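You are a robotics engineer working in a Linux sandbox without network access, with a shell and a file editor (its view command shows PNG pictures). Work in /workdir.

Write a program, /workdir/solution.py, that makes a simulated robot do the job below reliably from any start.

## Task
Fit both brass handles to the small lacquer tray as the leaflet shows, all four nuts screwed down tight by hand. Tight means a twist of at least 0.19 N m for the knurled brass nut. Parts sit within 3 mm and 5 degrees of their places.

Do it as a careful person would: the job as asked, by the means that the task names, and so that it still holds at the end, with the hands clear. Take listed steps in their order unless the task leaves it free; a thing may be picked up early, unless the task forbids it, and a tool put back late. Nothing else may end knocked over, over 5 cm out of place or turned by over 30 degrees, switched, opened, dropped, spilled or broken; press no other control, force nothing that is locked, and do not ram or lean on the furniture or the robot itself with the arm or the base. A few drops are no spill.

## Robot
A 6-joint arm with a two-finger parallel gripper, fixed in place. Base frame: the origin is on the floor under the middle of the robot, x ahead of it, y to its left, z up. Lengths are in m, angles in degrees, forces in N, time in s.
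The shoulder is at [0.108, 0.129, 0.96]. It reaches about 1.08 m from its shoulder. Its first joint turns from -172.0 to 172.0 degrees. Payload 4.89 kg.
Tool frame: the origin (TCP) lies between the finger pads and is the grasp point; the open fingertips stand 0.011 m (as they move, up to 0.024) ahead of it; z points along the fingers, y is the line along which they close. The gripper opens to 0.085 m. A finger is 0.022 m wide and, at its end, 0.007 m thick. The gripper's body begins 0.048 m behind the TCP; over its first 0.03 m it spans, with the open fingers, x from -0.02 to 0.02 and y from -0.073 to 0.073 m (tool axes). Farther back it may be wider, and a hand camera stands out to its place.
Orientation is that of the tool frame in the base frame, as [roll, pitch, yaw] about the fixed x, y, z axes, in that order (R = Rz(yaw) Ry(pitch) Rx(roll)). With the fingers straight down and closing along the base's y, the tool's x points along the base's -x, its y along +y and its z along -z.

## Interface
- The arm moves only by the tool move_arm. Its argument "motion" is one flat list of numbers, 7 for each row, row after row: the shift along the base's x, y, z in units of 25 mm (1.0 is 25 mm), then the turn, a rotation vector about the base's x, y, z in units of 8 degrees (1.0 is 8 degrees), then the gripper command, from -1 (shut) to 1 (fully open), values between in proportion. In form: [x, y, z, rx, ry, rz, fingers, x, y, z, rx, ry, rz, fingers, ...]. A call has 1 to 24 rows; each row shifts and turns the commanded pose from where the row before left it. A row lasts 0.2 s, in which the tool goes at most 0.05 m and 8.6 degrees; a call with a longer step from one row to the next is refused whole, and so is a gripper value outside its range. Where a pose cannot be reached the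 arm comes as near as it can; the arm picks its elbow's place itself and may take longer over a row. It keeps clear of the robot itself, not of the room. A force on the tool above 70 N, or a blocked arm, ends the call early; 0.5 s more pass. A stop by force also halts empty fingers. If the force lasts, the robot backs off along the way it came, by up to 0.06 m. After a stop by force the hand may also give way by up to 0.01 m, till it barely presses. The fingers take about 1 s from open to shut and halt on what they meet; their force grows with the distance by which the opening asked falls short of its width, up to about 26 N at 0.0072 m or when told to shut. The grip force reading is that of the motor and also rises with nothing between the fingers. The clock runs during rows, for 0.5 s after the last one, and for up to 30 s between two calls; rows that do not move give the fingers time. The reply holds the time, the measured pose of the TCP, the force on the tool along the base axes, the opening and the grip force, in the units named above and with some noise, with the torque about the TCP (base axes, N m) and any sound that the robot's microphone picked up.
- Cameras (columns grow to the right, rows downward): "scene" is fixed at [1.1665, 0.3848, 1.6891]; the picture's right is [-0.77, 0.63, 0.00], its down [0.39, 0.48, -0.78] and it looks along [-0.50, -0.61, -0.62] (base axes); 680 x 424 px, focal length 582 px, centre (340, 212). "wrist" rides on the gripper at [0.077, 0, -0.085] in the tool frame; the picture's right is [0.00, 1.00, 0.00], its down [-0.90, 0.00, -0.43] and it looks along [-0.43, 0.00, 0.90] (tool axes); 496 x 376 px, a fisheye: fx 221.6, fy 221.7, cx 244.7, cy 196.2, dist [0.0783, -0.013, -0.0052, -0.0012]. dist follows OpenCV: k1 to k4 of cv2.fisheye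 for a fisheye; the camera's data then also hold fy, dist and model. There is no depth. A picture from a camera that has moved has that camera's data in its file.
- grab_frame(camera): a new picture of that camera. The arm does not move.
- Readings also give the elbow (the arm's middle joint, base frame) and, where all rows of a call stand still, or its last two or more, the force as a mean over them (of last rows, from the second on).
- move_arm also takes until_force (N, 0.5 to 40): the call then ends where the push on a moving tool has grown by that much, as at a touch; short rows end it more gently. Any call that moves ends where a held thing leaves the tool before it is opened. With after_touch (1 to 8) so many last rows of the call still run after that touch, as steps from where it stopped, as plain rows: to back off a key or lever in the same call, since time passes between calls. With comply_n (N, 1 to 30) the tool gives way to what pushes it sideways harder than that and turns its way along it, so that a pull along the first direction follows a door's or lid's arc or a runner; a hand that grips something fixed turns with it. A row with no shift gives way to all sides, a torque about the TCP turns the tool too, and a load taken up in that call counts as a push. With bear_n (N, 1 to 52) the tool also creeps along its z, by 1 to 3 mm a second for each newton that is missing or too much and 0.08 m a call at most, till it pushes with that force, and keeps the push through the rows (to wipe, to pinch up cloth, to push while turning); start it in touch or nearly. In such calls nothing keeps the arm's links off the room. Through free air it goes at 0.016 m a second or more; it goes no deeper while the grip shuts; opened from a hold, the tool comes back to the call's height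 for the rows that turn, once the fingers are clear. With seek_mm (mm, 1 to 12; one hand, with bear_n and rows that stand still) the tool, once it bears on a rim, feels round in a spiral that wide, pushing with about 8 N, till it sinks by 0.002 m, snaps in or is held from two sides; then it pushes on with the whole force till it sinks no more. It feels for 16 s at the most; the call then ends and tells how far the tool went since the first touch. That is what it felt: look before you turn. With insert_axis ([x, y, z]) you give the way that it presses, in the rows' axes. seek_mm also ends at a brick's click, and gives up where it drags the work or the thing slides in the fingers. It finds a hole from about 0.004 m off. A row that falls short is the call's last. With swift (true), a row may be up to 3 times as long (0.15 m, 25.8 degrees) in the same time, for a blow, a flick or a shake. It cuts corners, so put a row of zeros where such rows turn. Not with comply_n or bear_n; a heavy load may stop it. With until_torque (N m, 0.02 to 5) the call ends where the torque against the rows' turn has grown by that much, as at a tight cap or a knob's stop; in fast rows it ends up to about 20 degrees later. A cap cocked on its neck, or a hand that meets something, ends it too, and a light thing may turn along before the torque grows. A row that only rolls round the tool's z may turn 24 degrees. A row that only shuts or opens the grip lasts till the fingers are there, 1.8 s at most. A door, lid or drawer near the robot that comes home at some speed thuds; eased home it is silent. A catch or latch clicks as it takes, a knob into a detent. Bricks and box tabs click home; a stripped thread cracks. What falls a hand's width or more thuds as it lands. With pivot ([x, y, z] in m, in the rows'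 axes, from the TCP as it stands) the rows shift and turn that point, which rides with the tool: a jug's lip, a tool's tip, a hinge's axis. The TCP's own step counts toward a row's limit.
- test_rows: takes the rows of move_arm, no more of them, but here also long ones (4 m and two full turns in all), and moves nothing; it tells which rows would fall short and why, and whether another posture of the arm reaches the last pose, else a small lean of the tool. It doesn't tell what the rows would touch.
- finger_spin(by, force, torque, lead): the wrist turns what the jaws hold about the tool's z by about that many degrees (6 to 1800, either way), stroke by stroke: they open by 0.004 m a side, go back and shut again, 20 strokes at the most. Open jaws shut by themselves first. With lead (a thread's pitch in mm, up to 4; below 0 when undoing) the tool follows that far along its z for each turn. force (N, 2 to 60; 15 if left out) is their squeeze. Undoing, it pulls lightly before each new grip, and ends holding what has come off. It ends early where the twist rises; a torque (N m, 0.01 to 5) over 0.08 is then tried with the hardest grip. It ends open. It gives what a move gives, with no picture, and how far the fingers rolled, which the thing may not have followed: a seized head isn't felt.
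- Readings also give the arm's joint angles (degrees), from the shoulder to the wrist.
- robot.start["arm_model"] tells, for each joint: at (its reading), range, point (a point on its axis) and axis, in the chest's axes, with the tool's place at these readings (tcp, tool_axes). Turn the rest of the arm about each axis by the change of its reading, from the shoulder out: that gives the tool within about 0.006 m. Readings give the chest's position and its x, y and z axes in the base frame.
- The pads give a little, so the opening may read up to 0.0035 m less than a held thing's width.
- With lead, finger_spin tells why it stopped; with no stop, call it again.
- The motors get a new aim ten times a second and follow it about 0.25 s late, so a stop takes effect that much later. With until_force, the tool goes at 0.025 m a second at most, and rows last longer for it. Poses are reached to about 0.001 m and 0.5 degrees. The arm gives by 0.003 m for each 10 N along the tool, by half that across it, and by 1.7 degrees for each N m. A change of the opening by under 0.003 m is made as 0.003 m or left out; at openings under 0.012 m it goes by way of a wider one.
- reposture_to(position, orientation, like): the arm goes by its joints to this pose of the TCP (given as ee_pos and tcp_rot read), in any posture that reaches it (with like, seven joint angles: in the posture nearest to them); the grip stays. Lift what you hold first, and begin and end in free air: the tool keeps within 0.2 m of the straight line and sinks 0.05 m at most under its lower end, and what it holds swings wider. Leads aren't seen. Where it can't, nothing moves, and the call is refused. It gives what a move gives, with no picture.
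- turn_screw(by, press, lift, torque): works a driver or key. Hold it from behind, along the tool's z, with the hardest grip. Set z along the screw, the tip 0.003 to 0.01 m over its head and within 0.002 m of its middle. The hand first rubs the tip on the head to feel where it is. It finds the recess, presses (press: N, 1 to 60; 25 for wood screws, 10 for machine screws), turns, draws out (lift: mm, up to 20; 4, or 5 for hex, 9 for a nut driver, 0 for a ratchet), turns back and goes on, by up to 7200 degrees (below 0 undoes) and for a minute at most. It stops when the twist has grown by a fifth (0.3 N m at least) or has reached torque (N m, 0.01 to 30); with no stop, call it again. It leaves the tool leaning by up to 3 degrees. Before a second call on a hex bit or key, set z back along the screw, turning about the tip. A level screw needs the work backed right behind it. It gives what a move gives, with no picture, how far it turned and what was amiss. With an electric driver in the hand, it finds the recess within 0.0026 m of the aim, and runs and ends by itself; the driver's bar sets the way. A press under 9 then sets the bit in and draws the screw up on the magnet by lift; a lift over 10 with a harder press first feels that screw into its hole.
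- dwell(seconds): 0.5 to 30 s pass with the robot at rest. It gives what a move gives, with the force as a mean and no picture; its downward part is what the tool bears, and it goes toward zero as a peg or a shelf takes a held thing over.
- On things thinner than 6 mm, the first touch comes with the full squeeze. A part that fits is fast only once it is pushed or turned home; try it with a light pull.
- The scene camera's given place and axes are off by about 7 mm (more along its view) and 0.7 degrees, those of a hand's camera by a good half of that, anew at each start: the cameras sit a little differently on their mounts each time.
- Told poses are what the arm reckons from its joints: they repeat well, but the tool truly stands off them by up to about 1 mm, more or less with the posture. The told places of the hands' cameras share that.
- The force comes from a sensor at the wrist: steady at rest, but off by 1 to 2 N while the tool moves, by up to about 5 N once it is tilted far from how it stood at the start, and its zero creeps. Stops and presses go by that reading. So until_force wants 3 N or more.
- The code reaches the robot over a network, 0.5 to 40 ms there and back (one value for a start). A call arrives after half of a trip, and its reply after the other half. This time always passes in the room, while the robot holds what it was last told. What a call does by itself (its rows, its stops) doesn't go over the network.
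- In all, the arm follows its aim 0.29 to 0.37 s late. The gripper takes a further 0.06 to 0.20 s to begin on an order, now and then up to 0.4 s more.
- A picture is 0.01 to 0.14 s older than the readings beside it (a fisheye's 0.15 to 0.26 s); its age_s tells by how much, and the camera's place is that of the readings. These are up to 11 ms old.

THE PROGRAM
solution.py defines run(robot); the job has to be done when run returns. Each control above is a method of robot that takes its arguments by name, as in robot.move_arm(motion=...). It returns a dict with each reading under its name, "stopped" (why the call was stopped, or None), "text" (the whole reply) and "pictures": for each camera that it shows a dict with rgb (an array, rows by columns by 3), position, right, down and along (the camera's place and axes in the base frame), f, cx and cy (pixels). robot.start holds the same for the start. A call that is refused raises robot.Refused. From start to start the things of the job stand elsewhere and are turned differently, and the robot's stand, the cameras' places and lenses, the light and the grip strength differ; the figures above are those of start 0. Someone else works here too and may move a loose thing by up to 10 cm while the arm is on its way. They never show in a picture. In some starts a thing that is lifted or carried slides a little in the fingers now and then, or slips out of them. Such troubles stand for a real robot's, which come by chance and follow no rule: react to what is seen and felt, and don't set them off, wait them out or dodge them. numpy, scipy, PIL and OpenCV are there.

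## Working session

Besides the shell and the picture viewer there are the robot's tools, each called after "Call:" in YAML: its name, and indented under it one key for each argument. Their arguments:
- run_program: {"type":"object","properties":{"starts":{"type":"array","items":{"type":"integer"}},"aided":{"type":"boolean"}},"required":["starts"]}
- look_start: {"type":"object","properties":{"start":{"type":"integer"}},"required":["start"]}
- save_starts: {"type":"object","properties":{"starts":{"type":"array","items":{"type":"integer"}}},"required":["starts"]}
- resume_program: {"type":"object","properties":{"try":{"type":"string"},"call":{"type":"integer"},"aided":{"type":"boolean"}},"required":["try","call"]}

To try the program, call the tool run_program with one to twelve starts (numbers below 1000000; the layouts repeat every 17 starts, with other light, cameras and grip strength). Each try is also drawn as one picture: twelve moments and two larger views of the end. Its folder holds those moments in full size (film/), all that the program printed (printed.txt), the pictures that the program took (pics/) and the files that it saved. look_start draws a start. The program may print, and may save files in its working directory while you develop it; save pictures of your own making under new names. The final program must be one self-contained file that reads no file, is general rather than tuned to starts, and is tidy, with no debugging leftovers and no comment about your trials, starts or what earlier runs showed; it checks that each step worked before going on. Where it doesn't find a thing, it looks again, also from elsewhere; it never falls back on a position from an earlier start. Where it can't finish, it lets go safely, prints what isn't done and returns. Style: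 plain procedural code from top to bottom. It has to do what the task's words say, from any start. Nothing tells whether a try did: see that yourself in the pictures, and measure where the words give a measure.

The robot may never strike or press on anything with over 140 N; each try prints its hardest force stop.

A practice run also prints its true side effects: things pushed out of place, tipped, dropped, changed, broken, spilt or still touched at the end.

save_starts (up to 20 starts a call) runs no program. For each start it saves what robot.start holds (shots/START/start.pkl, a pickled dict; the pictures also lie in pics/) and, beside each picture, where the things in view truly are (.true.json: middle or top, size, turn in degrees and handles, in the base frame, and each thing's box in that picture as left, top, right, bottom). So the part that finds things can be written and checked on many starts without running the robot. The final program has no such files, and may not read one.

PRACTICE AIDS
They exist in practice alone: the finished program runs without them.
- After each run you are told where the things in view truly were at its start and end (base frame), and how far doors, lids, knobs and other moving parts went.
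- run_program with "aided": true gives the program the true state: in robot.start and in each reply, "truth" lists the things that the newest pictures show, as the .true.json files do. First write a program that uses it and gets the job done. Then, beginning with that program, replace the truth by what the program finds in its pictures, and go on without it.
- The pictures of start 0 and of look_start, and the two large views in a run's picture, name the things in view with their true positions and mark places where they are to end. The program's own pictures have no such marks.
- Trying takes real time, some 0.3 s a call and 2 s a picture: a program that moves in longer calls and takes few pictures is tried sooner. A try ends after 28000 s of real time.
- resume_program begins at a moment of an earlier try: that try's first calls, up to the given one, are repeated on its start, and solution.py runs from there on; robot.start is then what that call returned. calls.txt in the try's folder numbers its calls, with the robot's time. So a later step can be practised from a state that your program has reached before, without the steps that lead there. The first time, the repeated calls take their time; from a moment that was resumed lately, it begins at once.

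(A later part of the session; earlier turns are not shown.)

```bash
cd /workdir && wc -l solution.py && cat solution.py | sed -n 1,420p
```

```text
1109 solution.py
"""Fits both brass handles to the lacquer tray: four posts, then two bars, then four nuts.

Each post and nut is first set down on the tray's floor (the "bench"), stood upright there and
gripped anew, so that it sits true in the fingers when it goes onto its stud.

Lengths are in m and angles in degrees. A pose is (TCP, yaw, lean): yaw is the side of the hand
that the camera is on, and a lean above zero raises that side. On the tray, "along" runs to the
robot's left along the long side and "across" runs toward the robot.
"""
import cv2
import numpy as np
from scipy.optimize import least_squares
from scipy.spatial.transform import Rotation

UP = np.array([0.0, 0.0, 1.0])
TABLE_Z, FLOOR_Z, BOARD_Z, RIM_Z, STUD_Z = 0.760, 0.766, 0.768, 0.7975, 0.858
RIM = np.array([0.1796, 0.1196])                      # half sizes of the tray
STUD = np.array([0.1627, 0.1029])                     # a stud, from the tray's middle
FITTED_Z = {'post': 0.820, 'bar': 0.845, 'nut': 0.862}
WIDTH = {'post': 0.018, 'bar': 0.018, 'nut': 0.0255}
PROFILE = {'post': np.array([[-0.02, 0.009], [0.02, 0.009]]),      # (height, radius)
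           'nut': np.array([[-0.0115, 0.0123], [0.0045, 0.0125], [0.0075, 0.0114],
                            [0.0099, 0.0081], [0.0113, 0.0033]])}
PITCH = 0.0015
TIGHT = 0.19                                          # N m
OPEN, SHUT = 0.085, 0.0
TIP, PAD = 0.0225, 0.011                              # a gripping fingertip: reach and half width
TRAVEL_Z = 0.925

now = {}                                              # the latest readings
job = {}                                              # what is known of the tray and the parts


class Setback(Exception):
    """A step did not work out and has to be begun again."""


class OutOfReach(Setback):
    """The arm stopped short of a pose."""


def trace(*words):
    np.set_printoptions(suppress=True, linewidth=200)
    with open('trace.txt', 'a') as file:
        print(now['t'], *[np.round(w, 4) if isinstance(w, (float, np.ndarray, list)) else w for w in words], file=file)
    if now['t'] > 4000:
        raise SystemExit('dev cap')


# ---------------------------------------------------------------- geometry

def wrap(angle):
    return (angle + 180) % 360 - 180


def unit(angle):
    angle = np.radians(angle)
    return np.stack([np.cos(angle), np.sin(angle), 0 * angle], -1)


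def heading(vector):
    return np.degrees(np.arctan2(vector[1], vector[0]))


def on_tray(along, across, z, tray=None):
    x, y, angle = job['tray'] if tray is None else tray
    return np.array([x, y, z]) + along * unit(angle) + across * unit(angle + 90)


def tray_coords(points, tray=None):
    x, y, angle = job['tray'] if tray is None else tray
    return (points - np.array([x, y, 0])) @ unit(np.array([angle, angle + 90])).T


def fitted_part(kind, place):
    """A part as it sits when fitted; place is the signs of (along, across)."""
    axis = unit(job['tray'][2] + 90) if kind == 'bar' else UP
    return {'kind': kind, 'mid': on_tray(*STUD * place, FITTED_Z[kind]), 'axis': axis}


def foot_depth(kind, axes):
    """How far the lowest point of a part lies under its middle."""
    if kind == 'bar':
        return np.full(len(axes), 0.005)
    heights, radii = PROFILE[kind].T
    rise = axes[:, 2:]
    return (radii * np.sqrt(np.maximum(0, 1 - rise ** 2)) - heights * rise).max(1)


def skin(part):
    """Points on the surface of a part, section by section."""
    side = np.cross(part['axis'], [0.01, 0.02, 1])
    side /= np.linalg.norm(side)
    frame = np.array([side, np.cross(side, part['axis']), part['axis']])
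    if part['kind'] == 'bar':
        points = [[(w, h, s) for w in (-0.01, 0.01) for h in (-0.005, 0.005)]
                  for s in np.linspace(-0.116, 0.116, 33)]
    else:
        heights, radii = PROFILE[part['kind']].T
        points = [np.interp(s, heights, radii) * unit(np.arange(0, 360, 30)) + s * UP
                  for s in np.linspace(heights[0], heights[-1], 9)]
    return part['mid'] + np.array(points) @ frame


# ---------------------------------------------------------------- cameras

def make_view(picture):
    left, _, right = np.linalg.svd(np.column_stack([picture[k] for k in ('right', 'down', 'along')]))
    return {'rgb': picture['rgb'].astype(np.float32), 'at': np.array(picture['position'], float),
            'axes': left @ right, 'focal': np.array([picture['f'], picture.get('fy', picture['f'])]),
            'centre': np.array([picture['cx'], picture['cy']]), 'dist': picture.get('dist')}


def corrected(view, error):
    """The view with its camera shifted and turned by the error of its mount."""
    return dict(view, at=view['at'] + view['axes'] @ error[:3],
                axes=view['axes'] @ Rotation.from_rotvec(error[3:]).as_matrix())


def fisheye_gain(view, angle):
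    return np.polyval([*view['dist'][::-1], 1], angle ** 2)


def project(view, points):
    local = (points - view['at']) @ view['axes']
    if view['dist'] is None:
        scale = 1 / np.maximum(local[..., 2], 1e-6)
    else:
        off_axis = np.hypot(local[..., 0], local[..., 1]) + 1e-12
        angle = np.minimum(np.arctan2(off_axis, local[..., 2]), 1.4)
        scale = angle * fisheye_gain(view, angle) / off_axis
    return view['centre'] + view['focal'] * scale[..., None] * local[..., :2]


def unproject(view, pixels, z):
    """Where the hand camera's rays through these pixels meet the height z."""
    offset = (pixels - view['centre']) / view['focal']
    angle = radius = np.linalg.norm(offset, axis=1) + 1e-12
    for _ in range(8):
        angle = radius / fisheye_gain(view, angle)
    rays = np.c_[offset * (np.sin(angle) / radius)[:, None], np.cos(angle)] @ view['axes'].T
    return view['at'] + rays * (z - view['at'][2]) / rays[:, 2:]


def visible(view, pixels):
    """Which pixels lie in the picture, and for the hand camera clear of the fingers."""
    if view['dist'] is None:
        return ((pixels > 1) & (pixels < np.array(view['rgb'].shape[1::-1]) - 2)).all(-1)
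    return ((np.linalg.norm(pixels - view['centre'], axis=-1) < 232)
            & (pixels[..., 1] > 3) & (pixels[..., 1] < 216))


def sample(image, pixels, how=cv2.INTER_LINEAR):
    return cv2.remap(image, pixels.astype(np.float32), None, how, borderMode=cv2.BORDER_REPLICATE)


def level_grid(middle, half, cell, z):
    steps = np.arange(-half, half, cell)
    x, y = np.meshgrid(middle[0] + steps, middle[1] + steps)
    return np.dstack([x, y, np.full_like(x, z)])


def outside_box(cells, cell, angle, half_length, half_width):
    """A square kernel of distances outside a turned rectangle."""
    x, y = np.meshgrid(*[np.arange(-cells, cells + 1) * cell] * 2)
    c, s, _ = unit(angle)
    return np.maximum(abs(x * c + y * s) - half_length, abs(y * c - x * s) - half_width)


# ---------------------------------------------------------------- seeing the tray

def spot_tray(view):
    """The likeliest (x, y, angle) of a black rectangle of the tray's size on wood."""
    grid = level_grid((0, 0), 1.0, 0.005, 0.785)
    pixels = project(view, grid)
    top, seen = sample(view['rgb'], pixels), visible(view, pixels)
    warm = np.clip((top[..., 0] - top[..., 2]) / 50, 0, 1)
    dark = np.clip((110 - top.max(2)) / 60, 0, 1)
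    best, best_score = None, -1
    for angle in np.arange(0.0, 180, 3):
        out = outside_box(50, 0.005, angle, *RIM)
        score = 1.0 * (np.hypot(grid[..., 0], grid[..., 1]) < 0.9)
        for cue, zone in ((dark, (out < -0.003) & (out > -0.03)), (1 - warm, out < -0.003),
                          ((1 - dark) * (1 + warm) / 2, (out > 0.012) & (out < 0.035))):
            score *= cv2.filter2D(cue * seen, -1, zone / zone.sum(), borderType=cv2.BORDER_CONSTANT)
        if score.max() > best_score:
            middle = grid.reshape(-1, 3)[score.argmax()]
            faces_robot = unit(angle + 90) @ middle < 0
            best, best_score = np.array([*middle[:2], angle + 180 * (not faces_robot)]), score.max()
    return best


def rim_edges(view, tray, reach):
    """Pixels where the black rim gives way to wood, as rows of (column, row, side of the tray)."""
    warmth = cv2.GaussianBlur(view['rgb'][..., 0] - view['rgb'][..., 2], (0, 0), 0.7)
    middle, found = on_tray(0, 0, RIM_Z, tray), []
    for side in range(4):
        outward, lengthwise = unit(tray[2] + 90 * side), unit(tray[2] + 90 * side + 90)
        away, half = RIM[side % 2], RIM[1 - side % 2] - 0.012
        if (view['at'] - middle) @ outward > away - 0.002:
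            continue
        lines = project(view, middle + np.arange(-half, half, 0.006)[:, None, None] * lengthwise
                        + np.linspace(away - reach, away + reach, 61)[:, None] * outward)
        slopes = np.gradient(sample(warmth, lines, cv2.INTER_CUBIC), axis=1)
        for line, slope in zip(lines, slopes):
            peak = slope[2:-2].argmax() + 2
            if visible(view, line).all() and slope[peak] > 4 * np.linalg.norm(line[1] - line[0]):
                near = np.linalg.norm(line - line[peak], axis=1) < 2.5
                weights = np.maximum(slope - slope[peak] / 2, 0) * near
                found.append([*(weights @ line / weights.sum()), side])
    return np.array(found).reshape(-1, 3)


def rim_misses(unknowns, views, edges):
    """How many pixels the edges lie off the rim, then how unlikely the camera's error is."""
    tray, error, misses = unknowns[:3], unknowns[3:], []
    for view, edge in zip(views, edges):
        view = corrected(view, error) if len(error) else view
        points, side = unproject(view, edge[:, :2], RIM_Z), edge[:, 2].astype(int)
        off = ((points - on_tray(0, 0, RIM_Z, tray)) * unit(tray[2] + 90 * side)).sum(1) - RIM[side % 2]
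        misses.append(off * view['focal'][0] * (view['at'][2] - RIM_Z) / ((points - view['at']) ** 2).sum(1))
    return np.concatenate(misses + [error * np.repeat([75, 30], 3)[:len(error)]])


def fit_rim(views, guess, reaches):
    """Fits the tray's pose, and the camera's error if the guess holds one, to the rim.

    Also gives the number of edge points that agree, on the worse seen pair of sides.
    """
    scales = [0.001, 0.001, 0.3, 0.001, 0.001, 0.001, 0.005, 0.005, 0.005][:len(guess)]
    for reach in reaches:
        edges = [rim_edges(corrected(view, guess[3:]) if len(guess) > 3 else view, guess[:3], reach)
                 for view in views]
        pairs = np.concatenate(edges)[:, 2] % 2
        if len(pairs) < 10:
            return guess, 0
        fit = least_squares(rim_misses, guess, args=(views, edges), loss='cauchy',
                            f_scale=max(0.3, 170 * (reach - 0.003)), x_scale=scales)
        guess = fit.x
    agree = abs(fit.fun[:len(pairs)]) < 0.7
    return guess, min((agree & (pairs == pair)).sum() for pair in (0, 1))


# ---------------------------------------------------------------- seeing the parts

def disc(diameter):
    return cv2.getStructuringElement(cv2.MORPH_ELLIPSE, (int(diameter) | 1,) * 2)


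def add_cues(view):
    """Adds maps of brass (-1 to 1), lightness, edges, green and other things that are not wood."""
    rgb = cv2.GaussianBlur(view['rgb'], (0, 0), 0.7) + 6
    red, green, blue = np.ascontiguousarray(np.log(rgb).transpose(2, 0, 1))
    pixels = np.dstack(np.indices(red.shape)[::-1])
    seen = visible(view, pixels)
    wood = seen & (red - blue > 0.45) & (red - green > 0.15) & (rgb[..., 0] > 60) & (rgb[..., 0] < 250)
    if wood.sum() < 500:
        wood = seen
    # On wood brass stands out as yellower, on the black lacquer as warmer.
    hue = 2 * green - red - blue
    excess = hue - np.median(hue[wood]) - 0.27 - 0.1 * np.clip(np.median(red[wood]) - red, 0, 1.5)
    excess[red - green < -0.02] = -1
    lacquer = np.zeros_like(seen)
    lacquer[seen] = (abs(tray_coords(unproject(view, pixels[seen], RIM_Z))) < RIM - 0.004).all(1)
    if lacquer.sum() > 500:
        warmth = np.log((rgb[..., 0] + 4) / (rgb[..., 2] + 4))
        hue = np.where(lacquer, warmth, hue)
        excess = np.where(lacquer, warmth - np.percentile(warmth[lacquer], 70) - 0.2, excess)
    pixels_per_m = view['focal'][0] / (view['at'][2] - 0.79)
    peak = cv2.morphologyEx(green, cv2.MORPH_TOPHAT, disc(0.024 * pixels_per_m))
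    glint = np.min([(peak - np.where(lacquer, np.float32(0.25), 0.13)) / 0.05, (0.13 - red + green) / 0.04,
                    (green - np.median(green[wood]) - 0.15) / 0.05], 0)
    view['brass'] = np.clip(np.maximum(excess / 0.1, glint), -1, 1) * seen
    view['light'] = green
    view['edge'] = np.dstack([cv2.Sobel(cue, -1, *way) / 8 for cue in (hue / 0.25, green / 0.3)
                              for way in ((1, 0), (0, 1))])
    view['green'] = ((green - red > 0.25) & (green - blue > 0.2)).astype(np.float32)
    view['other'] = ((red - blue < 0.2) & (view['brass'] < 0)).astype(np.float32)


def overlay(views, cue, grid):
    """The mean of a cue over the views that show a level grid from nearby; -1 where under two do."""
    total, count = 0, 0
    for view in views:
        pixels = project(view, grid)
        seen = visible(view, pixels) & (np.linalg.norm((grid - view['at'])[..., :2], axis=2) < 0.24)
        total, count = total + sample(view[cue], pixels) * seen, count + seen
    return np.where(count >= 2, total / np.maximum(count, 1), -1).astype(np.float32)


def explain(views, sections):
    """Takes the brass that a known solid accounts for out of the views."""
    for view in views:
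        mask = np.zeros(view['brass'].shape, np.uint8)
        for first in range(0, len(sections) - 1, 8):
            pixels = project(view, sections[first:first + 9].reshape(-1, 3))
            cv2.fillConvexPoly(mask, cv2.convexHull(pixels.round().astype(np.int32)), 1)
        view['brass'][(cv2.dilate(mask, np.ones((3, 3))) > 0) & (view['brass'] > 0)] = 0


def prepare(views, middle, half, known):
    """Readies views for a search round a spot, leaving out known parts and yellow sponges."""
    for view in views:
        add_cues(view)
    grid = level_grid(middle, half + 0.1, 0.002, 0.792)
    count, labels = cv2.connectedComponents((overlay(views, 'green', grid) > 0.6).astype(np.uint8))
    for label in range(1, count):
        if (labels == label).sum() > 150:
            explain(views, np.array([grid[labels == label], grid[labels == label] - 0.032 * UP]))
    for part in known:
        explain(views, skin(part))


def across_axes(axes):
    """Two unit vectors at right angles to each axis and to each other."""
    first = np.cross(axes, [0.31, 0.53, 0.79])
    first /= np.linalg.norm(first, axis=1, keepdims=True)
    return np.stack([first, np.cross(axes, first)], 1)


def outlines(view, kind, mids, axes):
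    """The silhouettes of a post or nut in many poses, as polygons of 20 corners."""
    heights, radii = PROFILE[kind].T[..., None]
    rings = mids[:, None] + axes[:, None] * heights
    centres = project(view, rings)
    a, b = (project(view, rings + e[:, None] * radii) - centres for e in across_axes(axes).swapaxes(0, 1))
    normals = unit(np.arange(0, 360, 18))[:, :2].T
    bulge = np.hypot(a @ normals, b @ normals) + 1e-9
    corners = centres[:, :, None] + ((a @ normals)[..., None] * a[:, :, None]
                                     + (b @ normals)[..., None] * b[:, :, None]) / bulge[..., None]
    return np.take_along_axis(corners, (centres @ normals + bulge).argmax(1)[:, None, :, None], 1)[:, 0]


def match(view, kind, mids, axes):
    """Scores poses by the brass in their silhouettes, the edges round them and their dark bores."""
    corners = outlines(view, kind, mids, axes)
    sides = np.roll(corners, -1, 1) - corners
    pixels = (corners[:, :, None] + sides[:, :, None] * np.linspace(0.1, 0.9, 5)[:, None]).reshape(len(mids), -1, 2)
    sides = np.repeat(sides / 5, 5, 1)
    score = (sample(view['row sums'], pixels - [0.5, 0]) * sides[..., 1]).sum(1)
    lengths = np.linalg.norm(sides, axis=2) + 1e-6
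    slopes = sample(view['edge'], pixels)
    yellower, brighter = ((slopes[..., k + 1] * sides[..., 0] - slopes[..., k] * sides[..., 1]) / lengths for k in (0, 2))
    score += 12 * (np.tanh(np.hypot(np.maximum(yellower, 0), brighter)) * lengths * visible(view, pixels)).sum(1)
    ring = unit(np.arange(0, 360, 45))[:, :2] @ across_axes(axes)
    for facing, has_bore in ((-axes, True), (axes, kind == 'post')):
        ends = mids - facing * PROFILE[kind][0, 0]
        distance = np.linalg.norm(view['at'] - ends, axis=1)
        shown = np.clip(((view['at'] - ends) * facing).sum(1) / distance - 0.2, 0, 1) * visible(view, project(view, ends))
        inner, outer = (sample(view['light'], project(view, ends[:, None] + r * ring)).mean(1) for r in (0.0022, 0.0065))
        darker = np.tanh((outer - inner) / 0.3)
        score += 2e-4 * shown * (darker - 0.1 if has_bore else -np.maximum(darker, 0)) * (view['focal'][0] / distance) ** 2
    return score


def filling(views, part):
    """The mean of the brass map within a part's silhouettes."""
    values = []
    for view in views:
        corners = outlines(view, part['kind'], part['mid'][None], part['axis'][None])[0]
        mask = cv2.fillConvexPoly(np.zeros(view['brass'].shape, np.uint8), corners.round().astype(np.int32), 1)
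        values.append(view['brass'][mask > 0])
    return np.concatenate(values).mean()


def fit_part(views, spot):
    """The post or nut that best explains the brass near a spot, or None."""
    spot = np.array([*spot[:2], 0.78])
    views = [view for view in views
             if visible(view, project(view, spot)) and np.linalg.norm((spot - view['at'])[:2]) < 0.24]
    if len(views) < 2:
        return None
    for view in views:
        sums = np.cumsum(view['brass'], 1)
        view['row sums'] = sums - sums[:, [int(project(view, spot)[0])]]
    in_tray = (abs(tray_coords(spot)) < RIM).all()
    lowest, highest = (FLOOR_Z, FLOOR_Z) if in_tray else (TABLE_Z - 0.001, BOARD_Z + 0.005)
    random, fits = np.random.default_rng(0), []
    for kind in PROFILE:
        trials = np.r_[spot[:2], FLOOR_Z, 0, 0, 0] + random.normal(0, [0.004, 0.004, 0.004, 1, 1, 1], (600, 6))
        trials[:100, 3:], trials[100:160, 3:] = UP, -UP
        for narrowing in 0.75 ** np.arange(10):
            trials[:, 2] = trials[:, 2].clip(lowest, highest)
            trials[:, 3:] /= np.linalg.norm(trials[:, 3:], axis=1, keepdims=True)
            if in_tray:                               # on the flat floor a part either stands or lies
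                trials[:, 3:] = np.where(abs(trials[:, 5:]) > 0.8, np.sign(trials[:, 5:]) * UP,
                                         unit(heading(trials[:, 3:].T)))
            mids = trials[:, :3] + foot_depth(kind, trials[:, 3:])[:, None] * UP
            scores = sum(match(view, kind, mids, trials[:, 3:]) for view in views)
            order = np.argsort(-scores)[:25]
            best = {'kind': kind, 'mid': mids[order[0]], 'axis': trials[order[0], 3:], 'score': scores.max()}
            jitter = random.normal(0, narrowing, (200, 6)) * np.repeat([0.002, 0.25], 3)
            trials = np.r_[trials[order], np.repeat(trials[order], 8, 0) + jitter]
        fits.append(best)
    part = max(fits, key=lambda fit: fit['score'])
    if part['kind'] == 'post' and part['axis'][2] < 0:
        part['axis'] = -part['axis']
    part['fill'] = filling(views, part)
    return part if part['fill'] > 0.12 else None


def find_bars(views, middle, half):
    grid = level_grid(middle, half, 0.002, 0.785)
    top, peaks, bars = overlay(views, 'brass', grid), [], []
    for angle in np.arange(0, 180, 1.5):
        out = outside_box(65, 0.002, angle, 0.115, 0.009)
        body, margin = np.clip(0.5 - out / 0.002, 0, 1), (out > 0.006) & (out < 0.012)
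        score = cv2.filter2D(top, -1, body / body.sum() - margin / margin.sum() / 2, borderType=cv2.BORDER_REPLICATE)
        for row, column in np.argwhere((score > 0.8) & (score == cv2.dilate(score, np.ones((9, 9))))):
            peaks.append({'kind': 'bar', 'mid': grid[row, column] - 0.002 * UP, 'axis': unit(angle),
                          'fill': score[row, column]})
    for peak in sorted(peaks, key=lambda peak: -peak['fill']):
        if all(np.linalg.norm(np.cross(peak['mid'] - bar['mid'], bar['axis'])) > 0.016
               or np.linalg.norm(peak['mid'] - bar['mid']) > 0.2 for bar in bars):
            bars.append(peak)
    return bars


def find_parts(views, middle, half):
    """All loose bars, posts and nuts round a spot, but for those printed on the leaflet."""
```

```bash
cd /workdir && sed -n 420,800p solution.py
```

```text
    """All loose bars, posts and nuts round a spot, but for those printed on the leaflet."""
    parts = find_bars(views, middle, half)
    for bar in parts:
        explain(views, skin(bar))
    grid = level_grid(middle, half, 0.002, 0.778)
    along, across = tray_coords(grid, job['first tray']).transpose(2, 0, 1)
    closed = (across < -0.14) & (abs(along) < 0.31)
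    for _ in range(20):
        top = np.where(closed, -1, cv2.GaussianBlur(overlay(views, 'brass', grid), (0, 0), 2.5))
        if top.max() < 0.1:
            break
        spot = grid.reshape(-1, 3)[top.argmax()]
        closed |= np.linalg.norm(grid - spot, axis=2) < 0.015
        part = fit_part(views, spot)
        if part:
            parts.append(part)
            explain(views, skin(part))
    return parts


def find_clutter(views, middle, half):
    """Points on the tops of things beside the tray that are neither wood nor brass."""
    grid = level_grid(middle, half, 0.004, 0.786)
    found = cv2.morphologyEx((overlay(views, 'other', grid) > 0.7).astype(np.uint8), cv2.MORPH_OPEN, disc(5))
    return grid[(found > 0) & (abs(tray_coords(grid)) > RIM + 0.01).any(2)]


def find_circle(view, guess, radius, reach):
    """The middle of a level circle near the guess, and the share of its edge that shows."""
    image = np.log(cv2.GaussianBlur(view['rgb'], (0, 0), 0.6) + 25)
    ring = unit(np.arange(0, 360, 10))
    for half in (reach, 0.0006):
        mids = level_grid(guess, half, half / 14, guess[2]).reshape(-1, 3)
        inner, outer = (sample(image, project(view, mids[:, None] + r * ring), cv2.INTER_CUBIC)
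                        for r in (radius - 0.0006, radius + 0.0006))
        scores = np.tanh(np.linalg.norm(inner - outer, axis=2) / 0.5).mean(1)
        guess = mids[scores.argmax()]
    return guess, scores.max()


# ---------------------------------------------------------------- moving the arm

def hand(yaw, lean):
    return Rotation.from_euler('yxz', [lean, 180, yaw], degrees=True).as_matrix()


def pose_with(tool_point, place, yaw, lean):
    """The pose that brings a point of the tool frame to a place."""
    return place - hand(yaw, lean) @ tool_point, yaw, lean


def at_height(pose, z):
    return np.array([*pose[0][:2], z]), *pose[1:]


def note(reply):
    axes = Rotation.from_euler('xyz', reply['tcp_rot'], degrees=True).as_matrix()
    now.update(reply, tcp=np.array(reply['ee_pos']), axes=axes)
    now['pose'] = now['tcp'], heading(axes[:, 0]), np.degrees(np.arcsin(axes[2, 0]))


def twist_of_wrist(pose):
    """How far the last joint is from the middle of its range in a pose."""
    reach = pose[0][:2] - job['column']
    return wrap(pose[1] - heading(reach) + np.degrees(np.arcsin(min(1, 0.134 / np.linalg.norm(reach)))) - 180)


def rows_through(poses, step=0.045, turn=7.5):
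    """Shifts and turns from the measured pose through the poses, within the wrist's range."""
    start, axes, rows = now['pose'], now['axes'], []
    for goal in poses:
        swing = twist_of_wrist(goal) - twist_of_wrist(start)
        swing += wrap(goal[1] - start[1] - swing)
        shift, tilt = goal[0] - start[0], goal[2] - start[2]
        count = int(max(np.linalg.norm(shift) / step, np.hypot(swing, tilt) / turn)) + 1
        for share in np.arange(1, count + 1) / count:
            before, axes = axes, hand(start[1] + share * swing, start[2] + share * tilt)
            rows.append([*shift / count / 0.025, *Rotation.from_matrix(axes @ before.T).as_rotvec(degrees=True) / 8])
        start = goal
    return rows


def flatten(rows):
    return [float(value) for row in rows for value in (*row, 2 * job['width'] / OPEN - 1)]


def drive(robot, rows, **guard):
    """Runs rows; True if the guard ended them at a touch."""
    for first in range(0, len(rows), 24):
        note(robot.move_arm(motion=flatten(rows[first:first + 24]), **guard))
        held = job['held']
        if held and now['opening'] < held['width'] - 0.008:
            job['held'] = None
            raise Setback(f"the {held['kind']} slipped out of the fingers")
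        if 'out of reach' in now['text']:
            raise OutOfReach('the arm does not get there')
        if now['stopped']:
            if not guard:
                raise Setback(now['stopped'])
            return True
    return False


def grip(robot, width):
    job['width'] = min(width, OPEN)
    drive(robot, [[0] * 6])


def creep(robot, distance, step=0.001, force=3):
    """Goes up (or, below zero, down) in short steps; True if it met something."""
    count = int(abs(distance) / step) + 1
    return drive(robot, [[0, 0, distance / count / 0.025, 0, 0, 0]] * count, until_force=force)


def rise(robot, z=TRAVEL_Z):
    if now['tcp'][2] < z - 0.03:
        drive(robot, rows_through([at_height(now['pose'], z)], step=0.025))


def detour(pose):
    """A way to a pose on which the hand turns where the arm has room for it."""
    room = np.array([*job['room'][:2], pose[0][2]])
    return [(room, *now['pose'][1:]), (room, *pose[1:]), pose]


def travel(robot, pose):
    """Goes up, over and, feeling its way, down to a pose, and comes to rest there."""
    rise(robot)
    over = at_height(pose, max(pose[0][2], TRAVEL_Z))
    try:
        drive(robot, rows_through([over]) + [[0] * 6] * 2)
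    except OutOfReach:
        trace('  detour')
        drive(robot, rows_through(detour(over)) + [[0] * 6] * 2)
    if pose[0][2] < TRAVEL_Z - 0.001 and drive(robot, rows_through([pose], step=0.005) + [[0] * 6] * 2, until_force=6):
        job['blocked'].append(pose)
        raise Setback('the hand met something on its way down')


def settle(robot, pose, tool_points):
    """Goes to a nearby pose and corrects it till the tool's points stand over their places."""
    places = pose[0] + np.atleast_2d(tool_points) @ hand(*pose[1:]).T
    for tolerance in np.geomspace(0.0003, 0.001, 16):
        drive(robot, rows_through([pose], step=0.02) + [[0] * 6])
        misses = (now['tcp'] + np.atleast_2d(tool_points) @ now['axes'].T - places)[:, :2]
        if np.linalg.norm(misses, axis=1).max() < tolerance:
            return
    raise Setback('the arm cannot hold the pose')


def reachable(robot, poses):
    """Whether the arm gets to the poses from above, with some room to spare round each."""
    way = detour(at_height(poses[0], max(poses[0][0][2], TRAVEL_Z)))
    way += [(tcp + 0.008 * unit(angle) - 0.004 * UP, yaw, lean) for tcp, yaw, lean in poses for angle in (0, 90, 180, 270)]
    return 'would fall short' not in robot.test_rows(motion=flatten(rows_through(way, step=1, turn=90)[:24]))['text']


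def obstacles(but=None):
    """Points on all that the hand must keep clear of."""
    points = [skin(part).reshape(-1, 3) for part in known_parts(but)] + [job['clutter']]
    for sign in (-1, 1):
        for share in np.linspace(-1, 1, 61):
            points.append([on_tray(*(RIM - inset) * place, RIM_Z) for place in ((sign, share), (share, sign))
                           for inset in (0, 0.008)])
        points.append([on_tray(*STUD * (sign, side), z) for side in (-1, 1) for z in (0.81, 0.83, STUD_Z)])
    points.append([on_tray(along, -0.14 - 0.095 * share, TABLE_Z + 0.265 * share, job['first tray'])
                   for along in np.arange(-0.28, 0.32, 0.02) for share in np.linspace(0, 1, 15)])
    return np.concatenate(points)


def crowding(poses, width, points):
    """By how many mm the hand, opened to a width, lacks a safe gap to the points."""
    half, gap = width / 2, 0.006
    boxes = np.array([[(-PAD, half, -0.02), (PAD, half + 0.008, TIP)],
                      [(-0.018, half, -0.05), (0.018, half + 0.025, -0.012)],
                      [(-0.045, -0.075, -0.3), (0.045, 0.075, -0.048)],
                      [(0.04, -0.03, -0.13), (0.1, 0.03, -0.065)]])
    for tcp, yaw, lean in poses:
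        local = (points - tcp) @ hand(yaw, lean)
        local[:, 1] = abs(local[:, 1])
        for low, high in boxes:
            gap = min(gap, np.maximum(low - local, local - high).max(1).min())
    return 1000 * (0.006 - gap)


def choose(robot, options, width, points):
    """Of options (cost, poses), the poses that are cheapest, least crowded and within reach."""
    ranked = sorted(options, key=lambda option: option[0] + crowding(option[1], width, points) / 2)
    for _, poses in ranked:
        if reachable(robot, poses):
            trace('  chose', *poses[0][1:], 'crowding', crowding(poses, width, points))
            return poses
    raise Setback('no pose for it is within reach')


# ---------------------------------------------------------------- looking

def photo(robot, pose=None):
    """A view from the hand camera at a pose, or as near to it as the arm comes."""
    try:
        if pose:
            travel(robot, pose)
    except OutOfReach:
        note(robot.dwell(seconds=0.5))
    return corrected(make_view(robot.grab_frame(camera='wrist')['pictures']['wrist']), job['camera error'])


def known_parts(but=None):
    return [part for part in job['loose'] if part is not but] + [fitted_part(*item) for item in job['fitted']]


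def locate_tray(robot):
    """Finds the tray afresh, and from its rim how the hand camera truly sits on its mount."""
    job['camera error'] = np.zeros(6)
    for attempt in range(4):
        if attempt:
            travel(robot, (job['home'] + 0.1 * unit(120 * attempt), 180, 0))
        guess = spot_tray(make_view(robot.grab_frame(camera='scene')['pictures']['scene']))
        if 'tray' in job and attempt % 2 == 0:
            guess = job['tray']
        view = photo(robot, (on_tray(0, -0.03, 1.13, guess), guess[2] + 90, 0))
        found, support = fit_rim([view], np.r_[spot_tray(view), np.zeros(6)], (0.02, 0.008, 0.005))
        trace('spotted', guess, found, support)
        if support < 20:
            continue
        guess = found[:3]
        middle = on_tray(0, 0, 0.9, guess)
        yaw = -twist_of_wrist((middle, 0, 0))
        views = [photo(robot, (middle, yaw + turn, 0)) for turn in (135, 45, -45, -135)]
        views += [photo(robot, (on_tray(0.07, 0, 1.0, guess), yaw + turn, 0)) for turn in (-135, -45, 45, 135)]
        found, support = fit_rim(views, np.r_[guess, np.zeros(6)], (0.02, 0.008, 0.004, 0.004))
        trace('tray', found, support)
        if support > 150:
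            job['tray'], job['camera error'] = found[:3], found[3:]
            job['camera'] = (corrected(views[-1], found[3:])['at'] - now['tcp']) @ now['axes']
            job.setdefault('first tray', found[:3])
            job['room'] = on_tray(0.15, 0, 0, job['first tray'])
            return
    raise Setback('the tray was not found')


def measure_tray(robot, along=0.0, across=-0.02, turn=90):
    """Corrects the tray's pose by a look at its rim; False if the rim is not where it was."""
    view = photo(robot, (on_tray(along, across, TRAVEL_Z), job['tray'][2] + turn, 0))
    tray, support = fit_rim([view], job['tray'], (0.006, 0.004))
    trace('  rim', along, across, tray - job['tray'], support)
    if support >= 18:
        job['tray'] = tray
    return support >= 18


def check_tray(robot, *station):
    if not (station and measure_tray(robot, *station) or measure_tray(robot)):
        raise Setback('the tray is not where it was')


def check_corner(robot, corner):
    """Measures the tray from right over a corner, where a fitted bar does not hide the rim."""
    check_tray(robot, (RIM[0] - 0.007 - job['camera'][0]) * corner[0], 0.08 * corner[1], 90 - 90 * corner[0])


def survey(robot, wide):
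    """Looks over the table beside the tray, or over the tray and all round it, for loose parts."""
    tray, views = job['first tray'], []
    stations = np.arange(-0.24, 0.7, 0.11) if wide else np.arange(0.2, 0.6, 0.11)
    for across, row in ((0.075, stations), (-0.075, stations[::-1])):
        for along in row:
            yaw = tray[2] + (150 if along < 0 else 0)
            pose = pose_with(job['camera'], on_tray(along, across, 1.035, tray), yaw, 0)
            if reachable(robot, [pose]):
                views.append(photo(robot, pose))
    middle, half = on_tray(stations.mean(), 0, 0, tray), np.ptp(stations) / 2 + 0.16
    job['loose'] = []
    prepare(views, middle, half, known_parts())
    job['clutter'] = find_clutter(views, middle, half)
    job['loose'] = find_parts(views, middle, half)
    for part in job['loose']:
        trace('found', part['kind'], part['mid'], part['axis'].round(2), float(part['fill']))


def next_part(robot, kind):
    """The loose part of a kind to take next: a clearly seen one in the tray or with room round it."""
    def cost(part):
        room = min([np.linalg.norm(other['mid'] - part['mid']) for other in known_parts(part)] + [0.06])
        in_tray = (abs(tray_coords(part['mid'])) < RIM).all()
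        failures = sum(np.linalg.norm(spot - part['mid']) < 0.015 for spot in job['tried'])
        return failures - in_tray - 10 * room - min(part['fill'], 0.5) * 4

    if not any(part['kind'] == kind for part in job['loose']):
        survey(robot, wide=True)
    parts = [part for part in job['loose'] if part['kind'] == kind]
    if not parts:
        raise Setback(f'no loose {kind} is in sight')
    part = min(parts, key=cost)
    job['tried'].append(part['mid'])
    return part


def look_at(robot, part):
    """Measures a loose part anew from close by."""
    spot = np.array([*part['mid'][:2], TRAVEL_Z])
    if part['kind'] == 'bar':
        yaws = heading(part['axis']) + np.array([-90, 90])
    else:
        yaws = job['tray'][2] + np.arange(0, 360, 45)
    options = [(abs(wrap(yaw - job['tray'][2] - 45)) / 100,
                [pose_with(offset, spot, yaw, 0) for offset in ((0.1, 0.07, 0), (0.1, -0.07, 0), (0.06, 0, 0))])
               for yaw in yaws]
    views = [photo(robot, pose) for pose in choose(robot, options, OPEN, obstacles())]
    prepare(views, spot, 0.1, known_parts(part))
    if part['kind'] == 'bar':
        found = max(find_bars(views, spot, 0.16), key=lambda bar: bar['fill'], default=None)
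    else:
        grid = level_grid(spot, 0.024, 0.002, 0.778)
        top = cv2.GaussianBlur(overlay(views, 'brass', grid), (0, 0), 2.5)
        found = fit_part(views, grid.reshape(-1, 3)[(top - 10 * np.linalg.norm((grid - spot)[..., :2], axis=2)).argmax()])
    if found is None:
        raise Setback(f"the {part['kind']} is no longer where it was")
    trace('look', found['kind'], found['mid'], found['axis'].round(2), float(found['fill']), 'moved', found['mid'] - part['mid'])
    if found['kind'] != part['kind']:
        raise Setback(f"what seemed a {part['kind']} is a {found['kind']}")
    part.update(found)


# ---------------------------------------------------------------- taking and setting down

def tip_depth(lean):
    """How far the lowest corner of a gripping finger lies under the TCP."""
    return TIP * np.cos(np.radians(lean)) + PAD * abs(np.sin(np.radians(lean)))


def pinch_point(lean):
    """The point between the pads, near their lowest corner, that is put on a part's middle."""
    return np.array([-0.006 * np.clip(lean / 30, -1, 1), 0, 0.02])


def grasp_pose(part, yaw, lean):
    foot = part['mid'][2] - foot_depth(part['kind'], part['axis'][None])[0]
    if part['kind'] == 'bar':
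        low = max(foot - 0.004, FLOOR_Z + 0.002)
    elif part['kind'] == 'post':
        low = foot + (0.014 if part['axis'][2] > 0.7 else 0.002)
    else:
        low = foot + 0.003
    return at_height(pose_with(pinch_point(lean), part['mid'], yaw, lean), low + tip_depth(lean))


def grip_width(part, yaw):
    """How wide a part is between fingers that close at right angles to a yaw."""
    ends_on = part['kind'] == 'post' and abs(part['axis'] @ unit(yaw + 90)) > 0.7
    return 0.04 if ends_on else WIDTH[part['kind']]


def take(robot, part, pose):
    """Lowers the fingers round a part, feeling their way, grips it and lifts it."""
    width = grip_width(part, pose[1])
    grip(robot, width + 0.014)
    above = at_height(pose, pose[0][2] + 0.038)
    travel(robot, above)
    settle(robot, above, pinch_point(pose[2]))
    if creep(robot, pose[0][2] - now['tcp'][2], step=0.002):
        trace('  touched', now['tcp'][2] - pose[0][2], now['ft_force'])
        if now['tcp'][2] > pose[0][2] + 0.007:
            job['blocked'].append(pose)
            raise Setback(f"something is in the way of the fingers at the {part['kind']}")
        drive(robot, rows_through([at_height(pose, now['tcp'][2] + 0.003)]))
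    grip(robot, SHUT)
    drive(robot, [[0] * 6] * 2)
    trace('  grip', now['tcp'] - pose[0], now['opening'], now['grasp_force'], now['ft_force'])
    if abs(now['opening'] - width) > 0.004:
        job['blocked'].append(pose)
        grip(robot, max(width, now['opening']) + 0.014)
        raise Setback(f"the fingers did not close on the {part['kind']}")
    job['loose'] = [other for other in job['loose'] if other is not part]
    job['held'] = {'kind': part['kind'], 'width': now['opening'], 'from': (part['mid'], *pose[1:]),
                   'mid': (part['mid'] - now['tcp']) @ now['axes'] * [1, 0, 1], 'axis': part['axis'] @ now['axes']}
    rise(robot)


def held_mid():
    return now['tcp'] + now['axes'] @ job['held']['mid']
```

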